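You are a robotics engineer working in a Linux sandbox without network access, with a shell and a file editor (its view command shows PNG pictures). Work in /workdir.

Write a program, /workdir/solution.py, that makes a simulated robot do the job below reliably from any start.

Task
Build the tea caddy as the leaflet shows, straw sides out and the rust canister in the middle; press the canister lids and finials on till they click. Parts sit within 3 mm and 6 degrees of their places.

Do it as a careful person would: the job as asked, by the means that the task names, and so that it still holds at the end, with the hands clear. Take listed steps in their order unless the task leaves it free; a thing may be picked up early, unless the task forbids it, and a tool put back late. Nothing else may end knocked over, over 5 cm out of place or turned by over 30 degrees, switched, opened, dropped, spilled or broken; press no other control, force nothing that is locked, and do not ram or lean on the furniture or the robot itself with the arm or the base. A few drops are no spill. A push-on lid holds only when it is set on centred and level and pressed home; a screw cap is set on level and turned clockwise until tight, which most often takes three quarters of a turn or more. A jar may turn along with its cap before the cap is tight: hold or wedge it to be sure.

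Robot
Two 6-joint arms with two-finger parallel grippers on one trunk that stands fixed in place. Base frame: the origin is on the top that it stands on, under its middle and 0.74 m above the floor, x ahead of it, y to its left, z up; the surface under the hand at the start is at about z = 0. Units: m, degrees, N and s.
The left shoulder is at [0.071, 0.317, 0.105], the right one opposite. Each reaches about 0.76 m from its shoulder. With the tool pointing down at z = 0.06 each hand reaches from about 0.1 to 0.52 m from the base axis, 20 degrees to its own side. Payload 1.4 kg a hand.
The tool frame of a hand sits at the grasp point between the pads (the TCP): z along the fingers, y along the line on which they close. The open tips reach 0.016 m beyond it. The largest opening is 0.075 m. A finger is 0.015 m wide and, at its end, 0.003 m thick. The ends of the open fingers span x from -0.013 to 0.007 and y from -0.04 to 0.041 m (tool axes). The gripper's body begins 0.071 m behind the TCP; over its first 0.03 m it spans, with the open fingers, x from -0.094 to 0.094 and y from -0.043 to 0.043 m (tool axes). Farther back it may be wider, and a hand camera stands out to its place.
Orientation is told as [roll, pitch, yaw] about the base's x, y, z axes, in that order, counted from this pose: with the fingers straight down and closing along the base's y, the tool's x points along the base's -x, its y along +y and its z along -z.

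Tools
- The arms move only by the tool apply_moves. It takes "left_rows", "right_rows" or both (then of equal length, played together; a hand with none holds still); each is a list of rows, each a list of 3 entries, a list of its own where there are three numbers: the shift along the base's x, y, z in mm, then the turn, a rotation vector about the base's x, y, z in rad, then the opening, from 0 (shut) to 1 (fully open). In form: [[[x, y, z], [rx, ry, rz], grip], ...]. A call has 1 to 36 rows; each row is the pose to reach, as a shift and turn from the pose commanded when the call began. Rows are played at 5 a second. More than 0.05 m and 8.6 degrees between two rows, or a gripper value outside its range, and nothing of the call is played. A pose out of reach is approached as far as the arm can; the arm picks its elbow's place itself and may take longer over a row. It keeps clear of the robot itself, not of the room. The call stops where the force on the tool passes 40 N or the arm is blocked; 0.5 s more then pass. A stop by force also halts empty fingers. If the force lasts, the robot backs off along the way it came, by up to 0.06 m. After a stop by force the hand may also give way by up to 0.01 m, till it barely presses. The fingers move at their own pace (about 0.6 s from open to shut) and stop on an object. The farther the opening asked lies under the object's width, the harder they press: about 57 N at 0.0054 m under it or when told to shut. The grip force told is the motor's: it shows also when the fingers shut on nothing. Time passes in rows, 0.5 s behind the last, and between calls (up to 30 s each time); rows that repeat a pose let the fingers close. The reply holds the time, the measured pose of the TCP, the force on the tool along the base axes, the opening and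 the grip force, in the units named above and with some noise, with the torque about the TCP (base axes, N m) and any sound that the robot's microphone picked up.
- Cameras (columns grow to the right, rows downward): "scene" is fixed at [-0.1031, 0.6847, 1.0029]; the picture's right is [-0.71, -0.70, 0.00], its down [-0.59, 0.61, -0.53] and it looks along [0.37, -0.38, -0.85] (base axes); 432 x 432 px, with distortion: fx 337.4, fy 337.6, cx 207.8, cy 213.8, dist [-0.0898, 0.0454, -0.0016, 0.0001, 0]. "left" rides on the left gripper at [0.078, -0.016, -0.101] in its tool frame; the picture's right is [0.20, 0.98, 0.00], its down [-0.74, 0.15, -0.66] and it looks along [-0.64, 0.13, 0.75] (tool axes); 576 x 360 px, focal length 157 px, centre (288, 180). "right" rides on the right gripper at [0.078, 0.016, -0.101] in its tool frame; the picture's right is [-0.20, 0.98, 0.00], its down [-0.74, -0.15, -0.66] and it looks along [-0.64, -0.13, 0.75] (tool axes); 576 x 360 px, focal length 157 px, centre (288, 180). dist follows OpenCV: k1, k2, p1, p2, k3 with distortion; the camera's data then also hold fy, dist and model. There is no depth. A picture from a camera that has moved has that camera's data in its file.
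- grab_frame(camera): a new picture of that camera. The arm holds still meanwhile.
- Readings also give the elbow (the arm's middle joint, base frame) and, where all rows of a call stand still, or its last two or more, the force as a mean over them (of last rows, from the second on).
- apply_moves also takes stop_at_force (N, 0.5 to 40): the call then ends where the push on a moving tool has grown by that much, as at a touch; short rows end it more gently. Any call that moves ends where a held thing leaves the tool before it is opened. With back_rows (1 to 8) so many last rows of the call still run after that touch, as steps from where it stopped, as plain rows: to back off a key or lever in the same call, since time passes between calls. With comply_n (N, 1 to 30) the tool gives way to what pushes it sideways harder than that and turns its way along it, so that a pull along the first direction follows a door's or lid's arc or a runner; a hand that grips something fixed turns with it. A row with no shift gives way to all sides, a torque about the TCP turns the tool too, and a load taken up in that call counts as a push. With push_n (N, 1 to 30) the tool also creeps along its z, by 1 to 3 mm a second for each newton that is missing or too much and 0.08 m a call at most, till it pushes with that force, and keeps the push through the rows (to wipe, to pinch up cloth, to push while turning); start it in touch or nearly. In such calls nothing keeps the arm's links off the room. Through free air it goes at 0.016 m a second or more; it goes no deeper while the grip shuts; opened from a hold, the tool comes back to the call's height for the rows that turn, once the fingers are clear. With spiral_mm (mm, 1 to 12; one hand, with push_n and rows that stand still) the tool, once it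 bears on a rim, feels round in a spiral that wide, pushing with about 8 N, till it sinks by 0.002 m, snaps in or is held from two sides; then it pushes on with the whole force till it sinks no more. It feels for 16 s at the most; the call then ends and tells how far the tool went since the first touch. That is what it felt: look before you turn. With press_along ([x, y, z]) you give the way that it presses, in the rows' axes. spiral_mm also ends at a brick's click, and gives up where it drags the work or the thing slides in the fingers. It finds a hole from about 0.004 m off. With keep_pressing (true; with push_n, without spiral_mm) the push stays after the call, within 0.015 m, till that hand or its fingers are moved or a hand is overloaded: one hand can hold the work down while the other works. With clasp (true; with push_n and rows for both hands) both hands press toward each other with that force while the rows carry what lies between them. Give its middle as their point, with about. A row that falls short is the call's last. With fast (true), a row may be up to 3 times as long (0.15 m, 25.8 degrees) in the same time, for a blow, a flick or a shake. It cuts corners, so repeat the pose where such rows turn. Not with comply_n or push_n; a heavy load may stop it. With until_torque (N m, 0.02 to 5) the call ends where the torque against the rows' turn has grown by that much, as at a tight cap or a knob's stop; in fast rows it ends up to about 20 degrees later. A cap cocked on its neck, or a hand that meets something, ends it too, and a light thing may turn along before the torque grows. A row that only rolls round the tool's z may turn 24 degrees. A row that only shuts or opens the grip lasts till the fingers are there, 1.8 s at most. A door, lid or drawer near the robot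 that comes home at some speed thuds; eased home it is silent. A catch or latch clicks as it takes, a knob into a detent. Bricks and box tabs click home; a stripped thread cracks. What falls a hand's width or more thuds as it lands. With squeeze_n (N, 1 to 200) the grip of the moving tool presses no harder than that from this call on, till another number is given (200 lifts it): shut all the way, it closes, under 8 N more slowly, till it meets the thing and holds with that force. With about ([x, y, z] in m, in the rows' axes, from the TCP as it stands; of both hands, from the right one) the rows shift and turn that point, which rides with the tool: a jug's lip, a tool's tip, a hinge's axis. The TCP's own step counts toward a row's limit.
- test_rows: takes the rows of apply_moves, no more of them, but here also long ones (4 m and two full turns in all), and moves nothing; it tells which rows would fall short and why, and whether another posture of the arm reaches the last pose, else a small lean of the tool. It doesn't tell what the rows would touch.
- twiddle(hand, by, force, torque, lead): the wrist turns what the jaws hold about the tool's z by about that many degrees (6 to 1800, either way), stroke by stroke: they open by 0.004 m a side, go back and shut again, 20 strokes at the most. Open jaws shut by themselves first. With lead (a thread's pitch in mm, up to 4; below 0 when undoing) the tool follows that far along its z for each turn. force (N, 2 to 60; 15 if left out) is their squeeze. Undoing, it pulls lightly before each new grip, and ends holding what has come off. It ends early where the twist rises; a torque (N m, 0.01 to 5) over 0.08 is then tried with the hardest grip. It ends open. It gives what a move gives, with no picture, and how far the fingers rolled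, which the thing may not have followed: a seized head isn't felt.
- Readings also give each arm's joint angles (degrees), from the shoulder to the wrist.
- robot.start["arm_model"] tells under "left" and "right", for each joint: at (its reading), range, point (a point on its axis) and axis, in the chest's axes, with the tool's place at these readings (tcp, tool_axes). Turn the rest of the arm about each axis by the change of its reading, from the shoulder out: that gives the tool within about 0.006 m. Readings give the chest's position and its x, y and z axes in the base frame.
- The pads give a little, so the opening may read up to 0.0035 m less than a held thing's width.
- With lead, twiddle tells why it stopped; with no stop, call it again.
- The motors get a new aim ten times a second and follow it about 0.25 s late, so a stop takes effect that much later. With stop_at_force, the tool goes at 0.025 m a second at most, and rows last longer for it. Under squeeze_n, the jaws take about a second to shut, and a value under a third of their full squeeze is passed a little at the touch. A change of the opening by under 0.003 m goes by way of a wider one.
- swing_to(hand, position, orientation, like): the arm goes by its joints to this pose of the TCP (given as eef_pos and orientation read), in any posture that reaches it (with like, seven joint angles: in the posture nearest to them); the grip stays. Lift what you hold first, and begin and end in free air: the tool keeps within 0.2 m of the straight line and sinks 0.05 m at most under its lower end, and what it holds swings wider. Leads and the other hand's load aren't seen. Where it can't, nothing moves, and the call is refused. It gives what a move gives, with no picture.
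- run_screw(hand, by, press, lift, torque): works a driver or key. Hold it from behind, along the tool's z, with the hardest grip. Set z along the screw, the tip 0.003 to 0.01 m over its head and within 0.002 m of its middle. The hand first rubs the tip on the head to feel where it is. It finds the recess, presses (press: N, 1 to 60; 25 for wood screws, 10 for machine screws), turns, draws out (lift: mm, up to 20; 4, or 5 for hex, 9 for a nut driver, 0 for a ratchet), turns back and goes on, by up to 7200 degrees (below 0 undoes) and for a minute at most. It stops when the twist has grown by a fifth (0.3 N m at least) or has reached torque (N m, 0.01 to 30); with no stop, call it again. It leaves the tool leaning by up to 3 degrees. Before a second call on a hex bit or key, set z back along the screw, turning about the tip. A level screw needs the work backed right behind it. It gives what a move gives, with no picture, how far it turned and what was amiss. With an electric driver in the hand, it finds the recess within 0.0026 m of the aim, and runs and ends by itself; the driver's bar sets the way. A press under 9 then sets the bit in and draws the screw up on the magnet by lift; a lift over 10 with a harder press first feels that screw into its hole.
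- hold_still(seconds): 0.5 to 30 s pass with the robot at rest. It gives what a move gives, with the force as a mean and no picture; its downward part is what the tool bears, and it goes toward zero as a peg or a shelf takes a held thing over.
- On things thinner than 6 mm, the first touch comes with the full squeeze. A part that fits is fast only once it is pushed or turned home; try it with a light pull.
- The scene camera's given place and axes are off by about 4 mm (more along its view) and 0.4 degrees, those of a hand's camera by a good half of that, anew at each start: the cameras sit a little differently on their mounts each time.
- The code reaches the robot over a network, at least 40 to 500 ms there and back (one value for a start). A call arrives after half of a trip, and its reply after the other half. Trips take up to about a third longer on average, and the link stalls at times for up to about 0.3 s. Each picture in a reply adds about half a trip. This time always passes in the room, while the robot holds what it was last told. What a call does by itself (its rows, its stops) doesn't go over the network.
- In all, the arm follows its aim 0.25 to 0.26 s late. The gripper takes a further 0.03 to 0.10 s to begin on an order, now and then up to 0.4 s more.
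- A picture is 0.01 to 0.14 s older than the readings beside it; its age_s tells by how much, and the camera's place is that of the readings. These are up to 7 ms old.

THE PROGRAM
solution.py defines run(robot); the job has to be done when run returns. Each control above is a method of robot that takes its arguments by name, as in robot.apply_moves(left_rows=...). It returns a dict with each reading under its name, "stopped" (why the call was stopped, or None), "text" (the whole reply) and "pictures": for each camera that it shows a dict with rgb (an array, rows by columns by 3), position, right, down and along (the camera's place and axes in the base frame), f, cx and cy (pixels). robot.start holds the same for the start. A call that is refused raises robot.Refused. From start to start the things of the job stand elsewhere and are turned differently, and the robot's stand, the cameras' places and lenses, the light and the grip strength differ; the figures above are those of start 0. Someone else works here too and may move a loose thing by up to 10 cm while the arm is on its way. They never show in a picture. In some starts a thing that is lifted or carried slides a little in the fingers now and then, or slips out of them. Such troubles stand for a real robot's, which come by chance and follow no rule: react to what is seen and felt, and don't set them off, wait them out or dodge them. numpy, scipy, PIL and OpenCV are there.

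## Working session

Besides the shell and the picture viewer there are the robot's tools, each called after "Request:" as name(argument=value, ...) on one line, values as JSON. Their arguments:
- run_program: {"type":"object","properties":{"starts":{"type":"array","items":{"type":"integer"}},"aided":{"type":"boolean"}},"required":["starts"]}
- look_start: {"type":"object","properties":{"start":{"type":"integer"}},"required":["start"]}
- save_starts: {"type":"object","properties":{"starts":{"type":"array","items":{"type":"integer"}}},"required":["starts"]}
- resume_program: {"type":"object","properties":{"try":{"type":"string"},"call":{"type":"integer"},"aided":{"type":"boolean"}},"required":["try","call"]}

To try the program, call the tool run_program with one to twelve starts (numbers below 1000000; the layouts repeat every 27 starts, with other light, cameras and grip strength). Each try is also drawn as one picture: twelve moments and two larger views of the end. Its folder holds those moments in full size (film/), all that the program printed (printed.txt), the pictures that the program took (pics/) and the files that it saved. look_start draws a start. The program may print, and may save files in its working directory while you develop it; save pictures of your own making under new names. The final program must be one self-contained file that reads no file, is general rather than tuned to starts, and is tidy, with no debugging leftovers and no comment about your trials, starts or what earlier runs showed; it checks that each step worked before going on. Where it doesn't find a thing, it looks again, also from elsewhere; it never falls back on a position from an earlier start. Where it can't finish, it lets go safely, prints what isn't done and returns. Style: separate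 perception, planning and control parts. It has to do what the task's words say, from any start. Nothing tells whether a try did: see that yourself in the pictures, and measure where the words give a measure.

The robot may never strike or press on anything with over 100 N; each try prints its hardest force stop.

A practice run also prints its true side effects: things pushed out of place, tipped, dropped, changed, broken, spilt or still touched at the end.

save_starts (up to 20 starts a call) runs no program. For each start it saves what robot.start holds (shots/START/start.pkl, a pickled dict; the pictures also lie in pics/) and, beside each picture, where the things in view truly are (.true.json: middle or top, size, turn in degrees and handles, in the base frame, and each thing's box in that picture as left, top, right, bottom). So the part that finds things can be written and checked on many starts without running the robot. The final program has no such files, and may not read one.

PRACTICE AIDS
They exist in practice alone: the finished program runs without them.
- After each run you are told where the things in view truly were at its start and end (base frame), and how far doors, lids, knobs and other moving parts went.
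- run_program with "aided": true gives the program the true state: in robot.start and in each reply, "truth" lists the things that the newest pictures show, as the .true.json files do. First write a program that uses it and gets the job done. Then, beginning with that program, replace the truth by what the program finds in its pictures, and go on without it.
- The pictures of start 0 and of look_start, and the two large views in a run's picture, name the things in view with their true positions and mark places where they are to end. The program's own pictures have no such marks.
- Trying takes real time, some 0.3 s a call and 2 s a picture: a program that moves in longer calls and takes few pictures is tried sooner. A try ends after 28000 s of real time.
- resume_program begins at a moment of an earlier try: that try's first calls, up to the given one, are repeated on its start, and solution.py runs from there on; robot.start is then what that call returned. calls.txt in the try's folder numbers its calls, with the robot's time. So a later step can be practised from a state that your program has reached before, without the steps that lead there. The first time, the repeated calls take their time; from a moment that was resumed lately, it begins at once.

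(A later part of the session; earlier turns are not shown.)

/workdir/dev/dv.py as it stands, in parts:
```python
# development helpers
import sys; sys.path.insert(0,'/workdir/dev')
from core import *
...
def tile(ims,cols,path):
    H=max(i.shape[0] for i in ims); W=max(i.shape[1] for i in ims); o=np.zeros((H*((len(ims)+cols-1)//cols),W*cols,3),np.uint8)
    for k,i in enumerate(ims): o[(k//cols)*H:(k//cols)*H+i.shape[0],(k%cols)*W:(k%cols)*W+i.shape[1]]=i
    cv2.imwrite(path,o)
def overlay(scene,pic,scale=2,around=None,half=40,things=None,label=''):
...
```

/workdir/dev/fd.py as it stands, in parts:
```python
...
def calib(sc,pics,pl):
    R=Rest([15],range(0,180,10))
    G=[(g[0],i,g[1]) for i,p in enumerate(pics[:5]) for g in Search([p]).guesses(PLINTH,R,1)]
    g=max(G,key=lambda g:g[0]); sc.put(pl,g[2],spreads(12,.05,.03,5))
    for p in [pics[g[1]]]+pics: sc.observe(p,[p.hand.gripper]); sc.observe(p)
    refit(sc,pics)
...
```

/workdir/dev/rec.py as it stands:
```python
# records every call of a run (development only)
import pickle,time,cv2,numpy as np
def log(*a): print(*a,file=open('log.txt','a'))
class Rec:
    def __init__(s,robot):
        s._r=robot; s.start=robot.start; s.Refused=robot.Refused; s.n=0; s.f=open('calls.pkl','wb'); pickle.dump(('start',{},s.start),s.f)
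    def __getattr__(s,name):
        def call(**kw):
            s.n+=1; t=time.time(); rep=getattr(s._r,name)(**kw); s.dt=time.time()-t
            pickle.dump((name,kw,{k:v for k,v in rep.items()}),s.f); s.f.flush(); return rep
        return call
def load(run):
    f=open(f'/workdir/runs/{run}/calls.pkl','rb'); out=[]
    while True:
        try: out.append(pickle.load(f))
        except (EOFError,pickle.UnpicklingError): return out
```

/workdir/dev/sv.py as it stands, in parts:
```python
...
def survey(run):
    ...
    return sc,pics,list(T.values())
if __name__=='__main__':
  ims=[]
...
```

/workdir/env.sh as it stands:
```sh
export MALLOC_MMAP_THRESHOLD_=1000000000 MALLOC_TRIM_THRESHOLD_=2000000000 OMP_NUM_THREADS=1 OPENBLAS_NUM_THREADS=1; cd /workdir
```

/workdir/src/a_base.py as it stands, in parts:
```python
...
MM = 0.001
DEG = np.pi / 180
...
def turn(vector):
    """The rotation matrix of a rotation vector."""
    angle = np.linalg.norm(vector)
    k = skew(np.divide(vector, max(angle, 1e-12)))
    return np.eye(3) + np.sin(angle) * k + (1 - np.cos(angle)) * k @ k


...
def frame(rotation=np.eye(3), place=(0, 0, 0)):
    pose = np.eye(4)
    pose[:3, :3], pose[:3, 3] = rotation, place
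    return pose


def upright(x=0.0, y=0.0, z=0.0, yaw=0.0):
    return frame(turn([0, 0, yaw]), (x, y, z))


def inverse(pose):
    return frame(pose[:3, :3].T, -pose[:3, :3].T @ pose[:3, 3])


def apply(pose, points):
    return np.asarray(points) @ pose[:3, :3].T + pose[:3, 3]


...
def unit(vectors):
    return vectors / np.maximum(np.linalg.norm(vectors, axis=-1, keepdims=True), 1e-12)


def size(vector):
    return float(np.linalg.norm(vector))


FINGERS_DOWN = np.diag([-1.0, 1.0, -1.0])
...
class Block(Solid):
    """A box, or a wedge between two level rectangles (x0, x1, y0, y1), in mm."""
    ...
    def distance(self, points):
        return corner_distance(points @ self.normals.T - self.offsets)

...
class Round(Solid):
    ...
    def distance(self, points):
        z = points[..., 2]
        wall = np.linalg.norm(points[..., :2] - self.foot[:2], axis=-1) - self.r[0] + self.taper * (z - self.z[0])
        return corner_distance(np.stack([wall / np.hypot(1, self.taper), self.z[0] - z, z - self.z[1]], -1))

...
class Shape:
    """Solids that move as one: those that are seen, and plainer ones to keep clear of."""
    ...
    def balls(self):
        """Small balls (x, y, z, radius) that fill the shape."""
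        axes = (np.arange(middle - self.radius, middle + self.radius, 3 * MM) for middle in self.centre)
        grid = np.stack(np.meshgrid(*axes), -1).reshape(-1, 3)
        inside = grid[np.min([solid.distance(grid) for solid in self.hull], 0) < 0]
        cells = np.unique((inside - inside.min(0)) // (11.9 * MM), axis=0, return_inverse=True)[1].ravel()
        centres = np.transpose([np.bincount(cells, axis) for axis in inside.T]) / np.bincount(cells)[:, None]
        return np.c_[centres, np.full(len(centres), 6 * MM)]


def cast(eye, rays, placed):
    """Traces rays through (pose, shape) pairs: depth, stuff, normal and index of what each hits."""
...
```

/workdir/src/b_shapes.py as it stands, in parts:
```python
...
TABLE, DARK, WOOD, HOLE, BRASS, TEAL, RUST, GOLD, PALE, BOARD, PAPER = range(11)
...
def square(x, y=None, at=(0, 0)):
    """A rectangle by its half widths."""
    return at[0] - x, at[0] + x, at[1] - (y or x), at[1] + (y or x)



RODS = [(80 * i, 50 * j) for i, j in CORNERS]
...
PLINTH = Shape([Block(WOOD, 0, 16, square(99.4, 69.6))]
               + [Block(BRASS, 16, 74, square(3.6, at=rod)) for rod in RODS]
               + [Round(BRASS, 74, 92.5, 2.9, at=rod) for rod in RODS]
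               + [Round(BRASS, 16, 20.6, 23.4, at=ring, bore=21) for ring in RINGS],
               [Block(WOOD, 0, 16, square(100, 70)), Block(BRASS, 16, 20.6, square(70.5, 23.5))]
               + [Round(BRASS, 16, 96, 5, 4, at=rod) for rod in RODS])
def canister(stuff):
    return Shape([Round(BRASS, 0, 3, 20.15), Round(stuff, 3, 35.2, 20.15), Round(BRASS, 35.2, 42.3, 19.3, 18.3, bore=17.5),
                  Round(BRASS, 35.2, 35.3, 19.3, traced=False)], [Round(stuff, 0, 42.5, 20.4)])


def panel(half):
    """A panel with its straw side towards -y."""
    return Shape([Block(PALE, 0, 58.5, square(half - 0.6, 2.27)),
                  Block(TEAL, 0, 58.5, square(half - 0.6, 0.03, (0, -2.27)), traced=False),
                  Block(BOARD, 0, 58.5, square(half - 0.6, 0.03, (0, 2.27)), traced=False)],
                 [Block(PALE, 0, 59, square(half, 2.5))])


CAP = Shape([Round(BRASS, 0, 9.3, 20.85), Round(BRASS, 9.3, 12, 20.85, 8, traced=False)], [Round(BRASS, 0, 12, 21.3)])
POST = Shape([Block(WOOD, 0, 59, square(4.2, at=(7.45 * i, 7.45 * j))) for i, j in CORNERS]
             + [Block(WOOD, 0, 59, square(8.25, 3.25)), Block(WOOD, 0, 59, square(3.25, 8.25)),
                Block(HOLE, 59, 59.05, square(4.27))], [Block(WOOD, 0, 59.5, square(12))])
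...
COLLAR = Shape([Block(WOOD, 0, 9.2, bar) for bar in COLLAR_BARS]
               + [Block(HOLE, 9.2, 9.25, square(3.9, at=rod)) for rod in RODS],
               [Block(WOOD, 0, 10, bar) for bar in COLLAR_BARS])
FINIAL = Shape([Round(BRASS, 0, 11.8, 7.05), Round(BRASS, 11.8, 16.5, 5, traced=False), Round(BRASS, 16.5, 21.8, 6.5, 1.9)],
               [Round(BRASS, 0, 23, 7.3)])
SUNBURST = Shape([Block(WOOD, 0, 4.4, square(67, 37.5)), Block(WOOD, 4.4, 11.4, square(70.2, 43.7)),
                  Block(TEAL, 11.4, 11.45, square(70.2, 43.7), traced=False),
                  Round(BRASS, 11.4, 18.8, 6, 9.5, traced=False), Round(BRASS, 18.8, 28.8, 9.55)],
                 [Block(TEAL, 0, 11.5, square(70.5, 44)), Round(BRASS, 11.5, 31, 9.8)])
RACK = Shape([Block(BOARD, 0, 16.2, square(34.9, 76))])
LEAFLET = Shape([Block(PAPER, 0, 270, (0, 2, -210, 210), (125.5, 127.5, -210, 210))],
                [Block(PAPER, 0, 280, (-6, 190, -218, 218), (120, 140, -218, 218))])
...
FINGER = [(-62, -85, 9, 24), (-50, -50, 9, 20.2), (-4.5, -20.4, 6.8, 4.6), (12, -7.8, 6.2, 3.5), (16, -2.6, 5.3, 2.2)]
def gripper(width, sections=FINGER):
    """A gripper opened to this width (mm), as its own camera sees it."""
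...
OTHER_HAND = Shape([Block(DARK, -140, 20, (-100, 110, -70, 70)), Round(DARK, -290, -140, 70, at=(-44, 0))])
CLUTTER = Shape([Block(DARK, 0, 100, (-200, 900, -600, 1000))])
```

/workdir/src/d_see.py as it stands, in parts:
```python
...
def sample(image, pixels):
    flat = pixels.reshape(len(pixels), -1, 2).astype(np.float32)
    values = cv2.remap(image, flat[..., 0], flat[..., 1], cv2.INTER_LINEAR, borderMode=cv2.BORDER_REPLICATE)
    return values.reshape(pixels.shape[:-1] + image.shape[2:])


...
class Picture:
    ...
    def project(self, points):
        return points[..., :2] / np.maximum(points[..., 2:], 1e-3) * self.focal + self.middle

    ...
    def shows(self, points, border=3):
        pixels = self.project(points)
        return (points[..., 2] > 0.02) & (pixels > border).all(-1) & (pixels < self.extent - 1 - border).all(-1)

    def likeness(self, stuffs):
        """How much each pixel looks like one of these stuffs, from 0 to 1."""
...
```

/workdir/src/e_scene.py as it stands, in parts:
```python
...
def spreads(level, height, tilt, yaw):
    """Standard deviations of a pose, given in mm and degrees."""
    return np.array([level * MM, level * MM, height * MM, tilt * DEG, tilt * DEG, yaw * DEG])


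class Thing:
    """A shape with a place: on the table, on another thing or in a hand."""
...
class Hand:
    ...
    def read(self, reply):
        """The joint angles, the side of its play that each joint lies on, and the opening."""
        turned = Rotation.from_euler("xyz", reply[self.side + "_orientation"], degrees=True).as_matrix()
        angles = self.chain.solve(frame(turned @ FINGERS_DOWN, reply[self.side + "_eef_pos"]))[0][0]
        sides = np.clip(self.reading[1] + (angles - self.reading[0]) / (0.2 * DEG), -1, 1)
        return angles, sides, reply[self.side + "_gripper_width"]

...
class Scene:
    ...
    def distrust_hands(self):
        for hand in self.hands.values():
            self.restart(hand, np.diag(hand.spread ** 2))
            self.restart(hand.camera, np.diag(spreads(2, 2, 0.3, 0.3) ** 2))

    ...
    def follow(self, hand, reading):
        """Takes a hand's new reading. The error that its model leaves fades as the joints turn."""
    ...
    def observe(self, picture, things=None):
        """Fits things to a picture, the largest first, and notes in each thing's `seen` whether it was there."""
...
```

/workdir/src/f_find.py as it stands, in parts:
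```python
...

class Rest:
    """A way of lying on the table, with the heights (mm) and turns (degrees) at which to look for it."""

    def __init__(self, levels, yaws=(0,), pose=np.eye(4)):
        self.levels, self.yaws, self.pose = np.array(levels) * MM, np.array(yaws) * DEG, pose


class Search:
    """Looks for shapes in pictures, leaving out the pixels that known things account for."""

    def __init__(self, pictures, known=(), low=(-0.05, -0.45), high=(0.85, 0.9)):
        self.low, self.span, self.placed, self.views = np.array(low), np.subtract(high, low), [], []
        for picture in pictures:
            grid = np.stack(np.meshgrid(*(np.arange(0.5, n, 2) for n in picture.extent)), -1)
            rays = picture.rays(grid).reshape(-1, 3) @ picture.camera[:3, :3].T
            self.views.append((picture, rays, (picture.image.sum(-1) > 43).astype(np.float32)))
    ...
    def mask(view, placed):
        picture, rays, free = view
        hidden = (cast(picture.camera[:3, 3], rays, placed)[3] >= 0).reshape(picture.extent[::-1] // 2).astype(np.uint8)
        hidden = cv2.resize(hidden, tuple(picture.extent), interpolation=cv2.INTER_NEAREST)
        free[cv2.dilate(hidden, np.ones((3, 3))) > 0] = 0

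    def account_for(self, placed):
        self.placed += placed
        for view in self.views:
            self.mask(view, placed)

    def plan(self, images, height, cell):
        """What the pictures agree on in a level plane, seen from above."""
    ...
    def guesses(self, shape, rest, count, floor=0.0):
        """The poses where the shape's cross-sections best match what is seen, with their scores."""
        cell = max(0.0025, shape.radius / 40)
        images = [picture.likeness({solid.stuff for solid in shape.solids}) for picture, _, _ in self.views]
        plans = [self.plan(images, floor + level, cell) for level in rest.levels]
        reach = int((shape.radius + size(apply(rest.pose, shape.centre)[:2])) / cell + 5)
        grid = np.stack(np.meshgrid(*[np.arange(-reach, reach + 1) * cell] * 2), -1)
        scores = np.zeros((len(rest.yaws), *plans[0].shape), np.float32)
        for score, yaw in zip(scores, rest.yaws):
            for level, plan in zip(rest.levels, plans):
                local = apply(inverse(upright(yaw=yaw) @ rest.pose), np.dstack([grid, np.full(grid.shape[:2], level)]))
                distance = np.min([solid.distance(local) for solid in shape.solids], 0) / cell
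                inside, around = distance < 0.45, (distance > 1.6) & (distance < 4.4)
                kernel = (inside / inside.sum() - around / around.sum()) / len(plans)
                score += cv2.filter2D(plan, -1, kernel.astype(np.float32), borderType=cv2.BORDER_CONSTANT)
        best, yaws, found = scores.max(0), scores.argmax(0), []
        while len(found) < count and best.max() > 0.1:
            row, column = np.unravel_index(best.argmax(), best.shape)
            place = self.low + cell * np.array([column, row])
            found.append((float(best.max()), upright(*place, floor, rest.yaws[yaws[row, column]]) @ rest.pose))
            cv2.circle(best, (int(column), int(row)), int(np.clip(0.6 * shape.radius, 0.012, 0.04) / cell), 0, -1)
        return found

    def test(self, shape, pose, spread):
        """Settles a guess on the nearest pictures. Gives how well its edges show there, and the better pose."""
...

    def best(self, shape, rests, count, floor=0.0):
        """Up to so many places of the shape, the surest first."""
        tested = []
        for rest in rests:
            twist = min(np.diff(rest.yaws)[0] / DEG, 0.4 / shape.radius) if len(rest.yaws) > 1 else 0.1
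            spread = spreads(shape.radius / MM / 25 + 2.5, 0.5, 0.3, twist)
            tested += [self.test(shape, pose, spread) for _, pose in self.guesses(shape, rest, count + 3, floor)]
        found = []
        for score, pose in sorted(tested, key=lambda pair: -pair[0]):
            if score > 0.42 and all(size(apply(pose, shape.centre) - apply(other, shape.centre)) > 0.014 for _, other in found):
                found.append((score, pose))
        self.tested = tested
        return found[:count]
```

View /workdir/v/a.png

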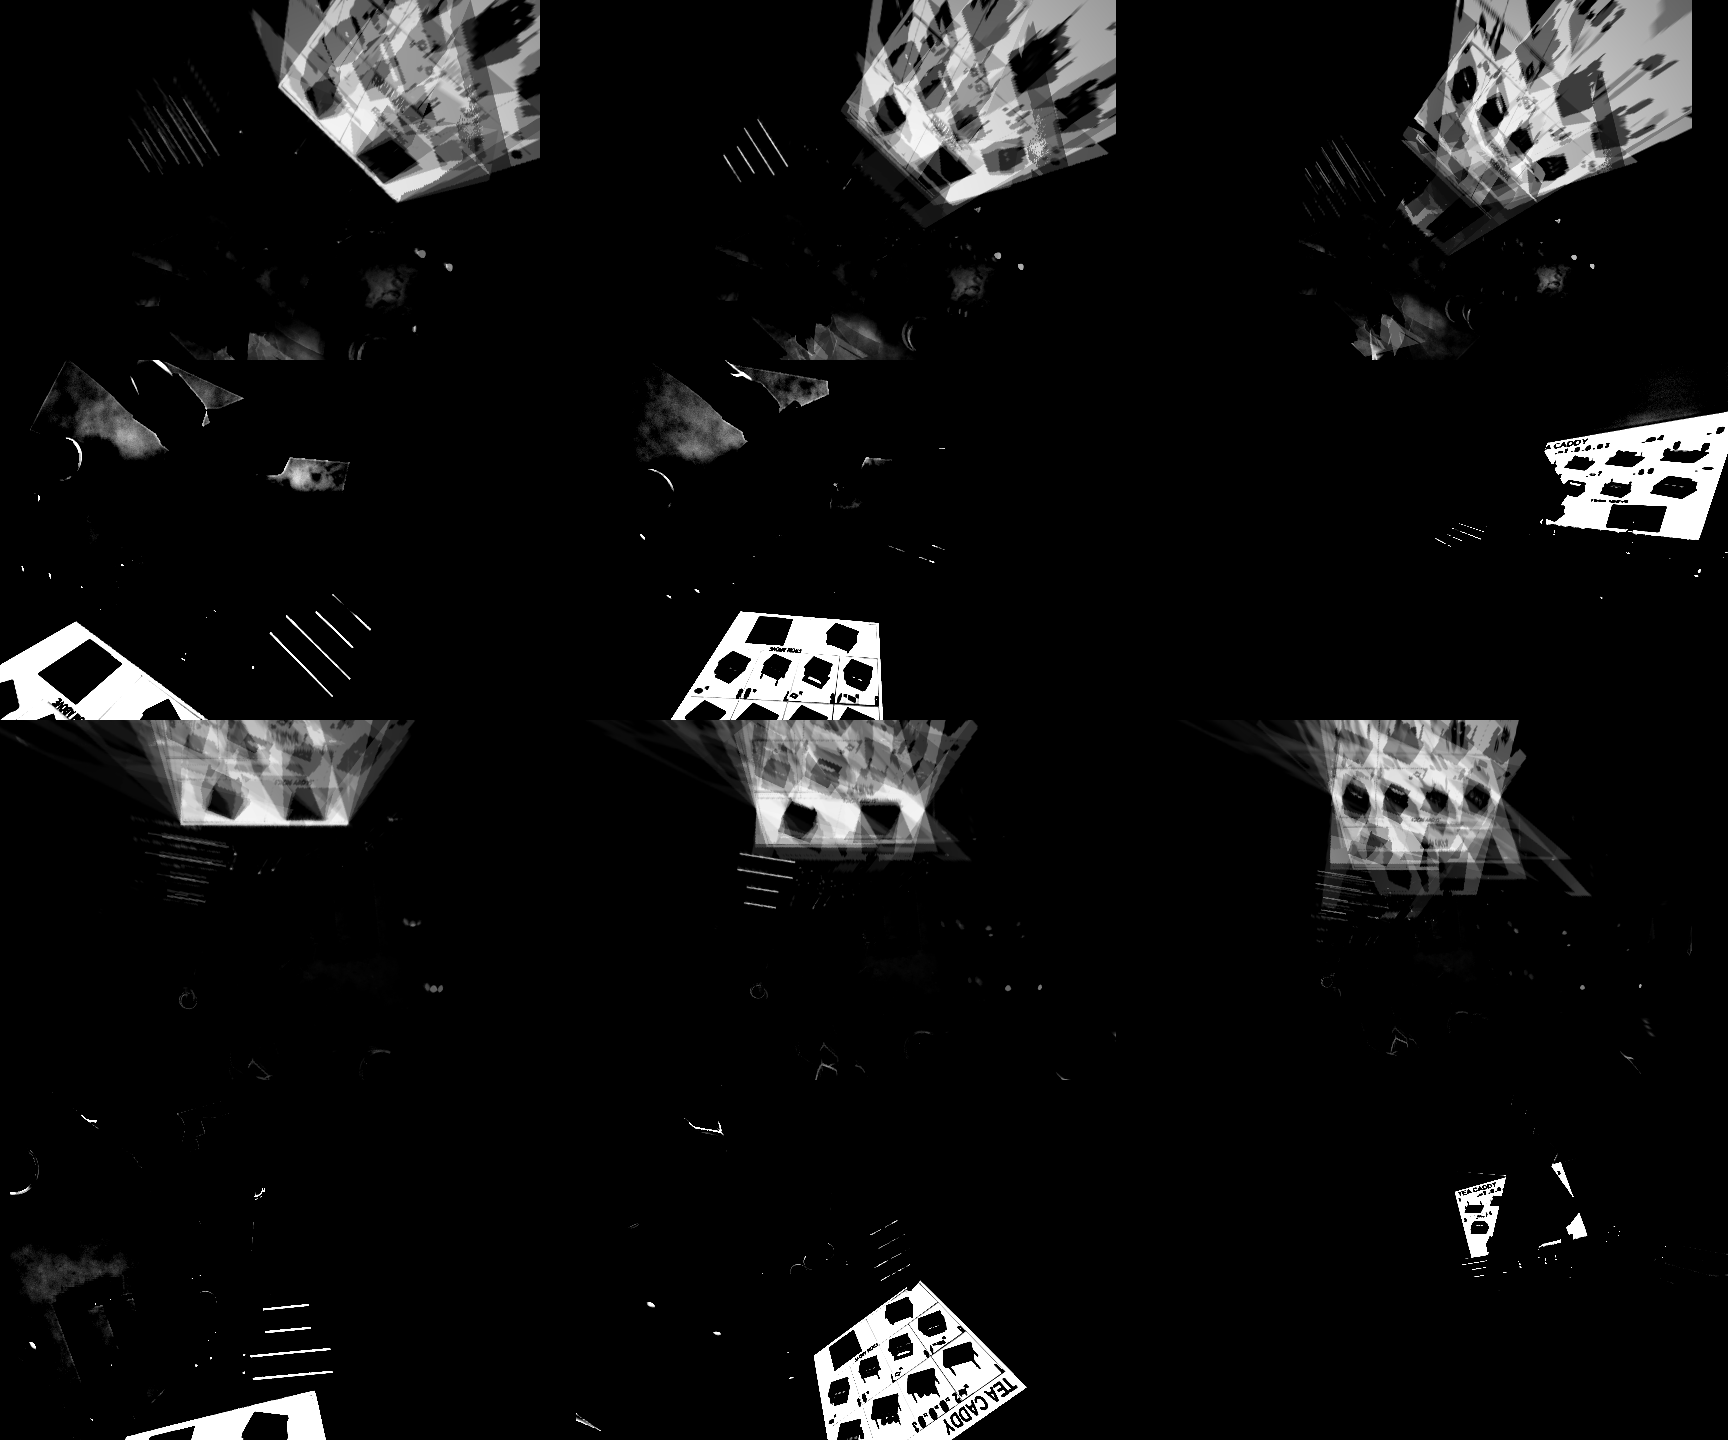

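```bash
cd /workdir; . ./env.sh; cat > dev/t7.py <<'E'
from fd import *
ims=[]
for s in (0,2,5,9,18,21):
    sc,pics,T=survey(f'008_start{s}'); pl=Thing('plinth',PLINTH,None); calib(sc,pics,pl)
    S=Search(pics,[],(-.3,-.6),(1.1,1.1)); S.views=[(p,r,cv2.erode(np.maximum(f,0),np.ones((1,1)))) for p,r,f in S.views]
    V=[]
    for p,r,f in S.views:
        v=(p,r,np.ones_like(f)); S.mask(v,p.own); V.append(v)
    S.views=V
    im=np.dstack([S.plan([p.image[...,c] for p in pics],0,.003) for c in (2,1,0)]).clip(0,255).astype(np.uint8)
    for x in np.arange(-.2,1.1,.2): cv2.line(im,(int((x+.3)/.003),0),(int((x+.3)/.003),999),(0,255,0) if abs(x)<.01 else (0,90,0))
    for y in np.arange(-.4,1.1,.2): cv2.line(im,(0,int((y+.6)/.003)),(999,int((y+.6)/.003)),(0,255,0) if abs(y)<.01 else (0,90,0))
    ims.append(im.transpose(1,0,2)[::-1,::-1].copy())
tile(ims,3,'/workdir/v/a.png')
h=sc.hands['left']; print(h.chain.low/DEG,h.chain.high/DEG,h.chain.links,h.chain.wrist,h.chain.shoulder)
E
cd dev; python t7.py
```

```text
[-148.  -88.    2.  -88.    2. -118.] [173. 118. 175.  88. 178. 118.] [0.2640053976720931, 0.2522476957278302, 0.07407830462843043] [-0.04 -0.   -0.17] (0.019994499243541956, np.float64(0.105))
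```

View /workdir/v/a.png

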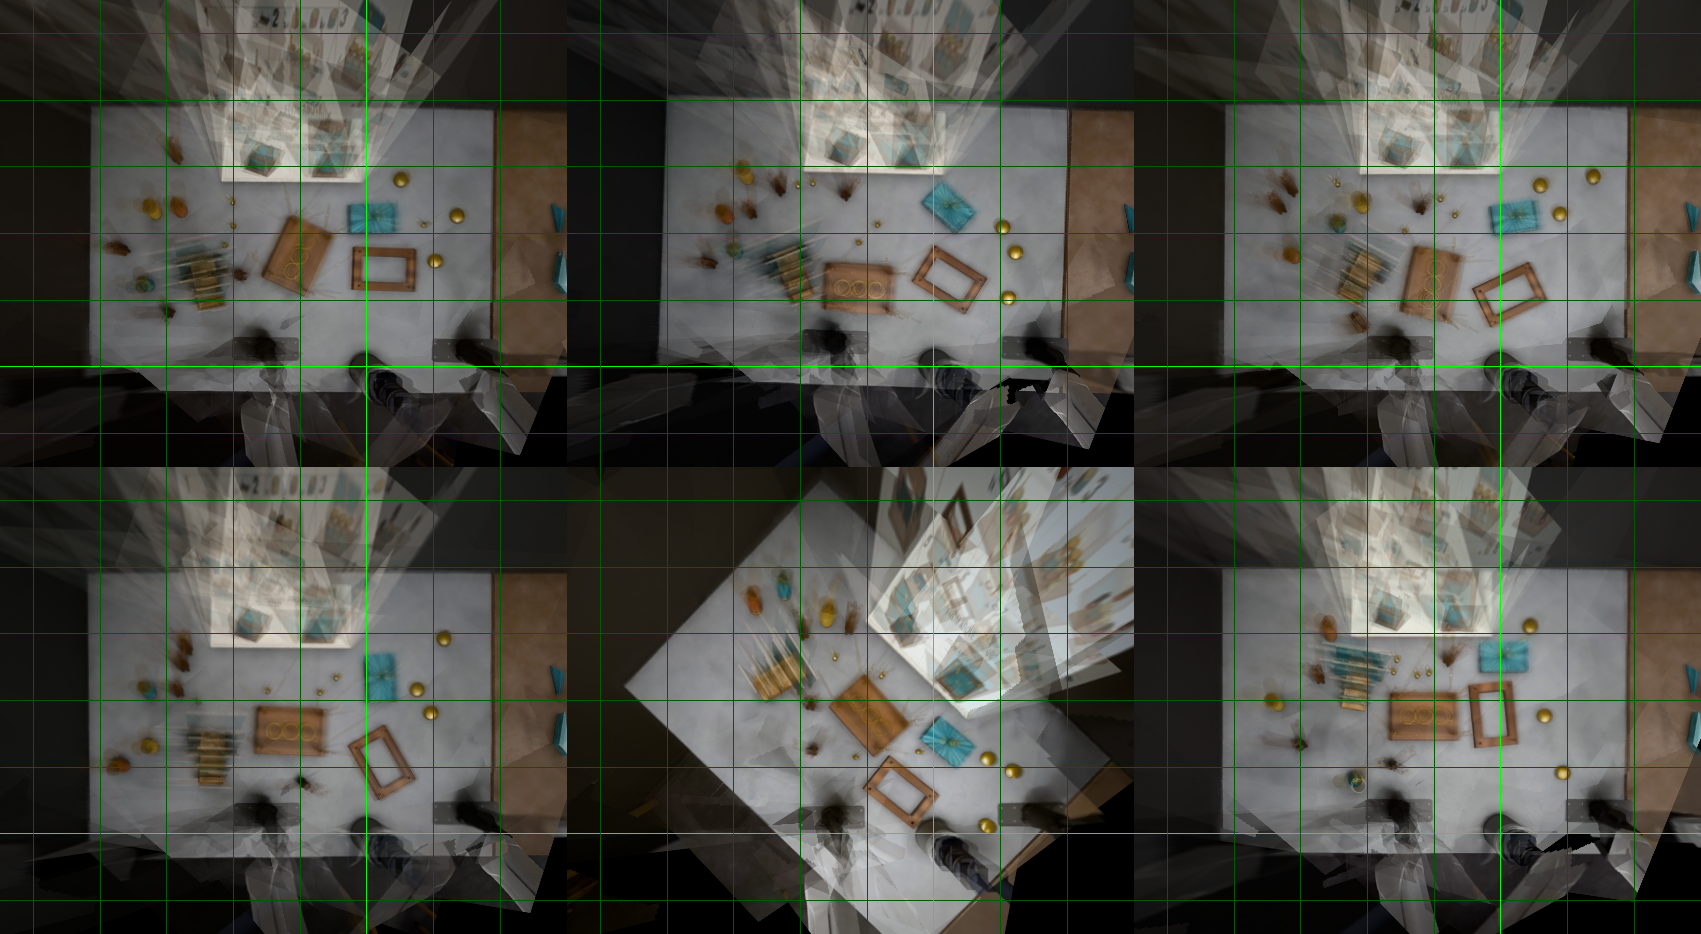

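```bash
cd /workdir; . ./env.sh; cat > dev/ed.py <<'E'
def sub(f,a,b):
    f='/workdir/'+f; s=open(f).read(); assert s.count(a)==1,(f,a,s.count(a)); open(f,'w').write(s.replace(a,b))
def cut(f,a,b,new=''):
    """replace from a up to (not including) b"""
    f='/workdir/'+f; s=open(f).read(); assert s.count(a)==1,(f,a,s.count(a)); i=s.index(a); j=s.index(b,i+1) if b else len(s); open(f,'w').write(s[:i]+new+s[j:])
E
python - <<'E'
import sys; sys.path.insert(0,'/workdir/dev')
from ed import *
cut('src/b_shapes.py','def panel(half)','CAP =','''def sheets(half, y=0, z=0):
    """The layers of a panel with its straw side towards -y."""
    return [Block(PALE, z, z + 58.5, square(half - 0.6, 2.27, (0, y))),
            Block(TEAL, z, z + 58.5, square(half - 0.6, 0.03, (0, y - 2.27)), traced=False),
            Block(BOARD, z, z + 58.5, square(half - 0.6, 0.03, (0, y + 2.27)), traced=False)]


def panel(half):
    return Shape(sheets(half), [Block(PALE, 0, 59, square(half, 2.5))])


''')
sub('src/b_shapes.py','''RACK = Shape([Block(BOARD, 0, 16.2, square(34.9, 76))])
''','''SLOTS = [(41, -60, 5), (41, -20, 5), (71, 20, 5), (71, 60, 5)]
RACK = Shape([Block(BOARD, 0, 16.2, square(34.9, 76))])
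FULL_RACK = Shape(RACK.solids + [sheet for slot in SLOTS for sheet in sheets(*slot)])
''')
sub('src/b_shapes.py','''CLUTTER =''','''WALL = Shape([Block(DARK, 0, 900, (0, 100, -1000, 1000))])
CLUTTER =''')
sub('src/b_shapes.py','''


RODS''','''

RODS''')
cut('src/f_find.py','class Rest:','class Search','')
sub('src/f_find.py','picture.likeness({solid.stuff for solid in shape.solids})','picture.likeness(rest.stuffs or {solid.stuff for solid in shape.solids})')
cut('src/f_find.py','    def best(self',None,'''    def candidates(self, kind, rests, count, floor=0.0):
        """Tested guesses for a kind of thing, as (score, kind, pose)."""
        found, radius = [], kind.shape.radius
        for rest in rests:
            twist = min(np.diff(rest.yaws)[0] / DEG, 0.4 / radius) if len(rest.yaws) > 1 else 0.1
            for _, guess in self.guesses(kind.shape, rest, count + 3, floor):
                score, pose = self.test(kind.shape, guess, spreads(radius / MM / 25 + 2.5, 0.5, 0.3, twist))
                found.append((score, kind, pose))
        return found

    def share_out(self, wanted):
        """Finds the wanted kinds (one entry for each thing), which compete for what is seen. Gives (kind, pose) pairs."""
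        wanted, found = list(wanted), []
        for least, fallen in ((0.62, False), (0.55, True), (0.42, True)):
            tested = [candidate for kind in dict.fromkeys(wanted) for candidate in
                      self.candidates(kind, kind.rests if fallen else kind.rests[:1], wanted.count(kind))]
            self.tested = tested
            for score, kind, pose in sorted(tested, key=lambda candidate: -candidate[0]):
                if score > least * kind.clarity and kind in wanted and not overlaps(pose, kind.shape, self.placed):
                    wanted.remove(kind)
                    found.append((kind, pose))
                    self.scores = getattr(self, "scores", []) + [score]
                    self.account_for([(pose, kind.shape)])
        return found


def room_around(pose, shape, placed):
    """The least distance between a shape and others."""
    points, least = apply(pose, shape.balls[:, :3]), 1.0
    for other_pose, other in placed:
        if size(apply(pose, shape.centre) - apply(other_pose, other.centre)) < shape.radius + other.radius + 0.06:
            local = apply(inverse(other_pose), points)
            least = min(least, *((solid.distance(local) - shape.balls[:, 3]).min() for solid in other.hull))
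    return least


def overlaps(pose, shape, placed):
    return room_around(pose, shape, placed) < -8 * MM


def wall_beyond(pictures, start):
    """Follows the table along the x axis of a pose to where it turns dark. Gives the pose there, or None."""
    steps = np.arange(0, 0.6, 0.005)
    points, total, count = apply(start, [[(x, y, 0) for y in np.linspace(-0.1, 0.1, 9)] for x in steps]), 0, 0
    for picture in pictures:
        spots = apply(inverse(picture.camera), points)
        rays = unit(points - picture.camera[:3, 3]).reshape(-1, 3)
        free = picture.shows(spots) & (cast(picture.camera[:3, 3], rays, picture.own)[3] < 0).reshape(len(steps), -1)
        total, count = total + (free * sample(picture.image, picture.project(spots)).mean(-1)).sum(1), count + free.sum(1)
    light = total / np.maximum(count, 1)
    lit = np.flatnonzero(light > 0.6 * np.percentile(light, 90))
    if len(lit) and (count[lit[-1]:] > 0).sum() > 8:
        return start @ upright(steps[lit[-1]])
    return None
''')
sub('src/a_base.py','''        return np.c_[centres, np.full(len(centres), 6 * MM)]''','''        depths = -np.min([solid.distance(centres) for solid in self.hull], 0)
        return np.c_[centres, np.clip(depths + 1.5 * MM, 3 * MM, 7 * MM)]''')
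sub('src/a_base.py','''3 * MM) for middle''','''cell) for middle''')
sub('src/a_base.py','''        axes = (np.arange(middle - self.radius''','''        cell = max(2 * MM, self.radius / 35)
        axes = (np.arange(middle - self.radius''')
sub('src/a_base.py','// (11.9 * MM)','// (3.97 * max(cell, 2.5 * MM))')
E
cat > src/b_thekinds.py <<'E'


# =============================================================================
# Kinds of things: how they lie, and how they may be held
# =============================================================================

class Rest:
    """A way of lying on the table, with the heights (mm), turns (degrees) and stuffs by which to look for it."""

    def __init__(self, levels, yaws=(0,), pose=np.eye(4), stuffs=None):
        self.levels, self.yaws, self.pose, self.stuffs = np.array(levels) * MM, np.array(yaws) * DEG, pose, stuffs


def lying(height, length, period):
    """The rest of a long thing on its side, its axis at this height (mm)."""
    return Rest([height, 1.5 * height], range(0, period, 12), frame(turn([0, np.pi / 2, 0]), (-length / 2 * MM, 0, height * MM)))


class Grip:
    """A pose of the tool in a thing's axes, with the point (mm) that lies `depth` beyond the TCP between the pads."""

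    def __init__(self, point, depth, width, yaw, lean, cost=0.0):
        axes = turn([0, 0, yaw * DEG]) @ turn([0, lean * DEG, 0]) @ FINGERS_DOWN
        self.pose = frame(axes, (point - axes[:, 2] * depth) * MM)
        lowest = apply(self.pose, np.array([(x, 0, z) for z, *ends, _ in FINGER for x in ends]) * MM)[:, 2].min()
        self.pose[2, 3] += max(0, 1.3 * MM - lowest)
        self.width, self.cost = width * MM, cost


def grips(point, depth, width, yaws=(0,), cost=0.0):
    return [Grip(np.array(point), depth, width, yaw, lean, cost) for yaw in yaws for lean in range(-60, 61, 5)]


def spins(count):
    """The turns that leave a thing with so many equal sides as it was."""
    return [upright(yaw=2 * np.pi * i / count) for i in range(count)]


class Kind:
    def __init__(self, name, shape, rests=(), turns=(np.eye(4),), holds=(), clarity=1.0):
        self.name, self.shape, self.rests, self.clarity = name, shape, rests, clarity
        self.turns, self.grips = np.array(turns), holds


def canister_kind(name, stuff):
    return Kind(name + " canister", canister(stuff), [Rest([10, 25]), lying(20.2, 42, 360)], spins(24), grips((0, 0, 24), 4, 40.6))


def panel_kind(name, half):
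    return Kind(name + " panel", panel(half), [Rest([58], range(0, 360, 5), stuffs={PAPER})], holds=grips((0, 0, 50), 7, 5, (0, 180)))


END_OVER_END = frame(turn([np.pi, 0, 0]), (0, 0, 59.5 * MM))

PLINTHS = Kind("plinth", PLINTH, [Rest([15], range(0, 180, 10))], spins(2))
LEAFLETS = Kind("leaflet", LEAFLET, [Rest([4], range(-88, 89, 4))])
FULL_RACKS = Kind("rack", FULL_RACK, [Rest([63], range(0, 360, 5), stuffs={PAPER})], clarity=0.7)
RACKS = Kind("rack", RACK, [Rest([15], range(0, 180, 8))], spins(2))
WALLS = Kind("wall", WALL)
CANISTERS = [canister_kind("teal", TEAL), canister_kind("rust", RUST), canister_kind("golden", GOLD)]
CAPS = Kind("canister lid", CAP, [Rest([7])], spins(24), grips((0, 0, 5), 12, 42))
POSTS = Kind("post", POST, [Rest([10, 30, 50], range(0, 90, 15)), lying(12, 59.5, 180)],
             spins(4) + [END_OVER_END @ spin for spin in spins(4)], grips((0, 0, 46), 3, 24))
PANELS = {41: panel_kind("short", 41), 71: panel_kind("long", 71)}
COLLARS = Kind("collar", COLLAR, [Rest([9], range(0, 180, 6))], spins(2),
               grips((0, 51, 5), 12, 26, (0, 180)) + grips((81, 0, 5), 12, 26, (90, 270), cost=2))
FINIALS = Kind("finial", FINIAL, [Rest([8, 16]), lying(7.1, 22, 360)], spins(24), grips((0, 0, 7), 10, 14.4))
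SUNBURSTS = Kind("sunburst lid", SUNBURST, [Rest([11], range(0, 180, 8), stuffs={TEAL, BRASS})], spins(2),
                 [grip for yaw in range(0, 180, 15) for grip in grips((0, 0, 24), 7, 19.4, (yaw,))[::2]], clarity=0.7)
E
cat > dev/fd.py <<'E'
from sv import *
def calib(sc,pics,pl):
    G=[(g[0],i,g[1]) for i,p in enumerate(pics[:5]) for g in Search([p]).guesses(PLINTH,PLINTHS.rests[0],1)]
    g=max(G,key=lambda g:g[0]); sc.put(pl,g[2],spreads(12,.05,.03,5))
    for p in [pics[g[1]]]+pics: sc.observe(p,[p.hand.gripper]); sc.observe(p)
    refit(sc,pics)
def refit(sc,pics):
    sc.distrust_hands()
    for t in sc.things:
        if not t.parent: sc.put(t,t.pose,spreads(3,.05,.03,1))
    for p in pics: sc.observe(p,[p.hand.gripper]); sc.observe(p)
    for p in pics: sc.follow(p.hand,p.reading); p.camera,p.own=p.hand.camera.pose,[(p.hand.pose,p.hand.gripper.shape)]
if __name__=='__main__':
  ims=[]
  for s in sys.argv[1:]:
    sc,pics,T=survey(f'008_start{s}'); t0=time.time(); pl=Thing('plinth',PLINTH,None); calib(sc,pics,pl); print('==',s,round(time.time()-t0,1))
    for W in ([LEAFLETS],[COLLARS,SUNBURSTS,FULL_RACKS],CANISTERS+[CAPS]*3+[POSTS]*4+[FINIALS]*4):
        t0=time.time(); S=Search(pics,sc.things); f=S.share_out(W)
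        for k,p in f: sc.put(Thing(k.name,k.shape,None),p,spreads(3,.05,.03,1))
        print(round(time.time()-t0,1),len(f),'/',len(W),' '.join(f'{k.name[:10]}:{a:.2f}'+('(lying)' if p[2,2]<.9 else '') for (k,p),a in zip(f,getattr(S,'scores',[]))))
        refit(sc,pics)
    L=sc.things[1].pose; print([None if w is None else w[:2,3].round(3) for w in (wall_beyond(pics,L@upright(-.3,.3,0,np.pi/2)),wall_beyond(pics,L@upright(0,.36,0,0)))])
    for i in (1,3,6): p=pics[i]; sc.follow(p.hand,p.reading); ims.append(overlay(sc,p,1))
  tile(ims,3,f'/workdir/v/a{sys.argv[1]}.png')
E
cd dev; python fd.py 0 2 5 > /tmp/o1 2>&1 & python fd.py 9 18 21 > /tmp/o2 2>&1; wait; cat /tmp/o1 /tmp/o2
```

```text
== 0 4.8
1.8 1 / 1 leaflet:0.84
7.9 3 / 3 collar:0.89 rack:0.52 sunburst l:0.44
10.3 14 / 14 canister l:0.97 golden can:0.96 canister l:0.93 canister l:0.93 finial:0.90 finial:0.89 post:0.88 finial:0.87 teal canis:0.86 post:0.84 finial:0.82 post:0.69 post:0.64 rust canis:0.84
[array([0.26, 0.82]), None]
== 2 4.7
1.4 1 / 1 leaflet:0.81
6.9 3 / 3 collar:0.79 sunburst l:0.67 rack:0.55
10.3 14 / 14 canister l:0.95 finial:0.95 finial:0.94 canister l:0.92 canister l:0.88 rust canis:0.88 post:0.87 post:0.86 teal canis:0.85 post:0.80 finial:0.80 post:0.77 finial:0.75 golden can:0.97
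[array([0.29, 0.8 ]), None]
== 5 4.6
1.5 1 / 1 leaflet:0.72
6.9 3 / 3 collar:0.87 rack:0.59 sunburst l:0.55
10.1 14 / 14 canister l:0.97 canister l:0.96 golden can:0.95 finial:0.93 canister l:0.93 finial:0.93 post:0.90 post:0.89 finial:0.82 teal canis:0.82 rust canis:0.79 finial:0.71 post:0.67 post:0.89(lying)
[array([0.28, 0.82]), None]
== 9 4.4
1.8 1 / 1 leaflet:0.85
7.5 3 / 3 collar:0.77 rack:0.59 sunburst l:0.44
10.4 14 / 14 canister l:0.95 canister l:0.94 golden can:0.93 canister l:0.92 teal canis:0.87 finial:0.85 post:0.83 finial:0.83 finial:0.79 finial:0.77 post:0.75 post:0.73 post:0.63 rust canis:0.76
[array([0.26, 0.82]), None]
== 18 4.3
3.4 1 / 1 leaflet:0.54
9.5 3 / 3 collar:0.85 rack:0.46 sunburst l:0.34
14.0 14 / 14 golden can:0.92 finial:0.91 finial:0.90 canister l:0.87 finial:0.87 post:0.85 post:0.83 post:0.83 canister l:0.83 finial:0.82 post:0.80 canister l:0.91 teal canis:0.84 rust canis:0.76
[array([0.69, 0.69]), None]
== 21 4.8
1.4 1 / 1 leaflet:0.70
10.0 3 / 3 collar:0.90 rack:0.51 sunburst l:0.35
10.1 14 / 14 golden can:0.96 finial:0.92 canister l:0.90 post:0.90 finial:0.89 post:0.88 post:0.88 post:0.87 canister l:0.87 finial:0.87 canister l:0.84 finial:0.82 teal canis:0.63 rust canis:0.78
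[array([0.29, 0.82]), None]
```

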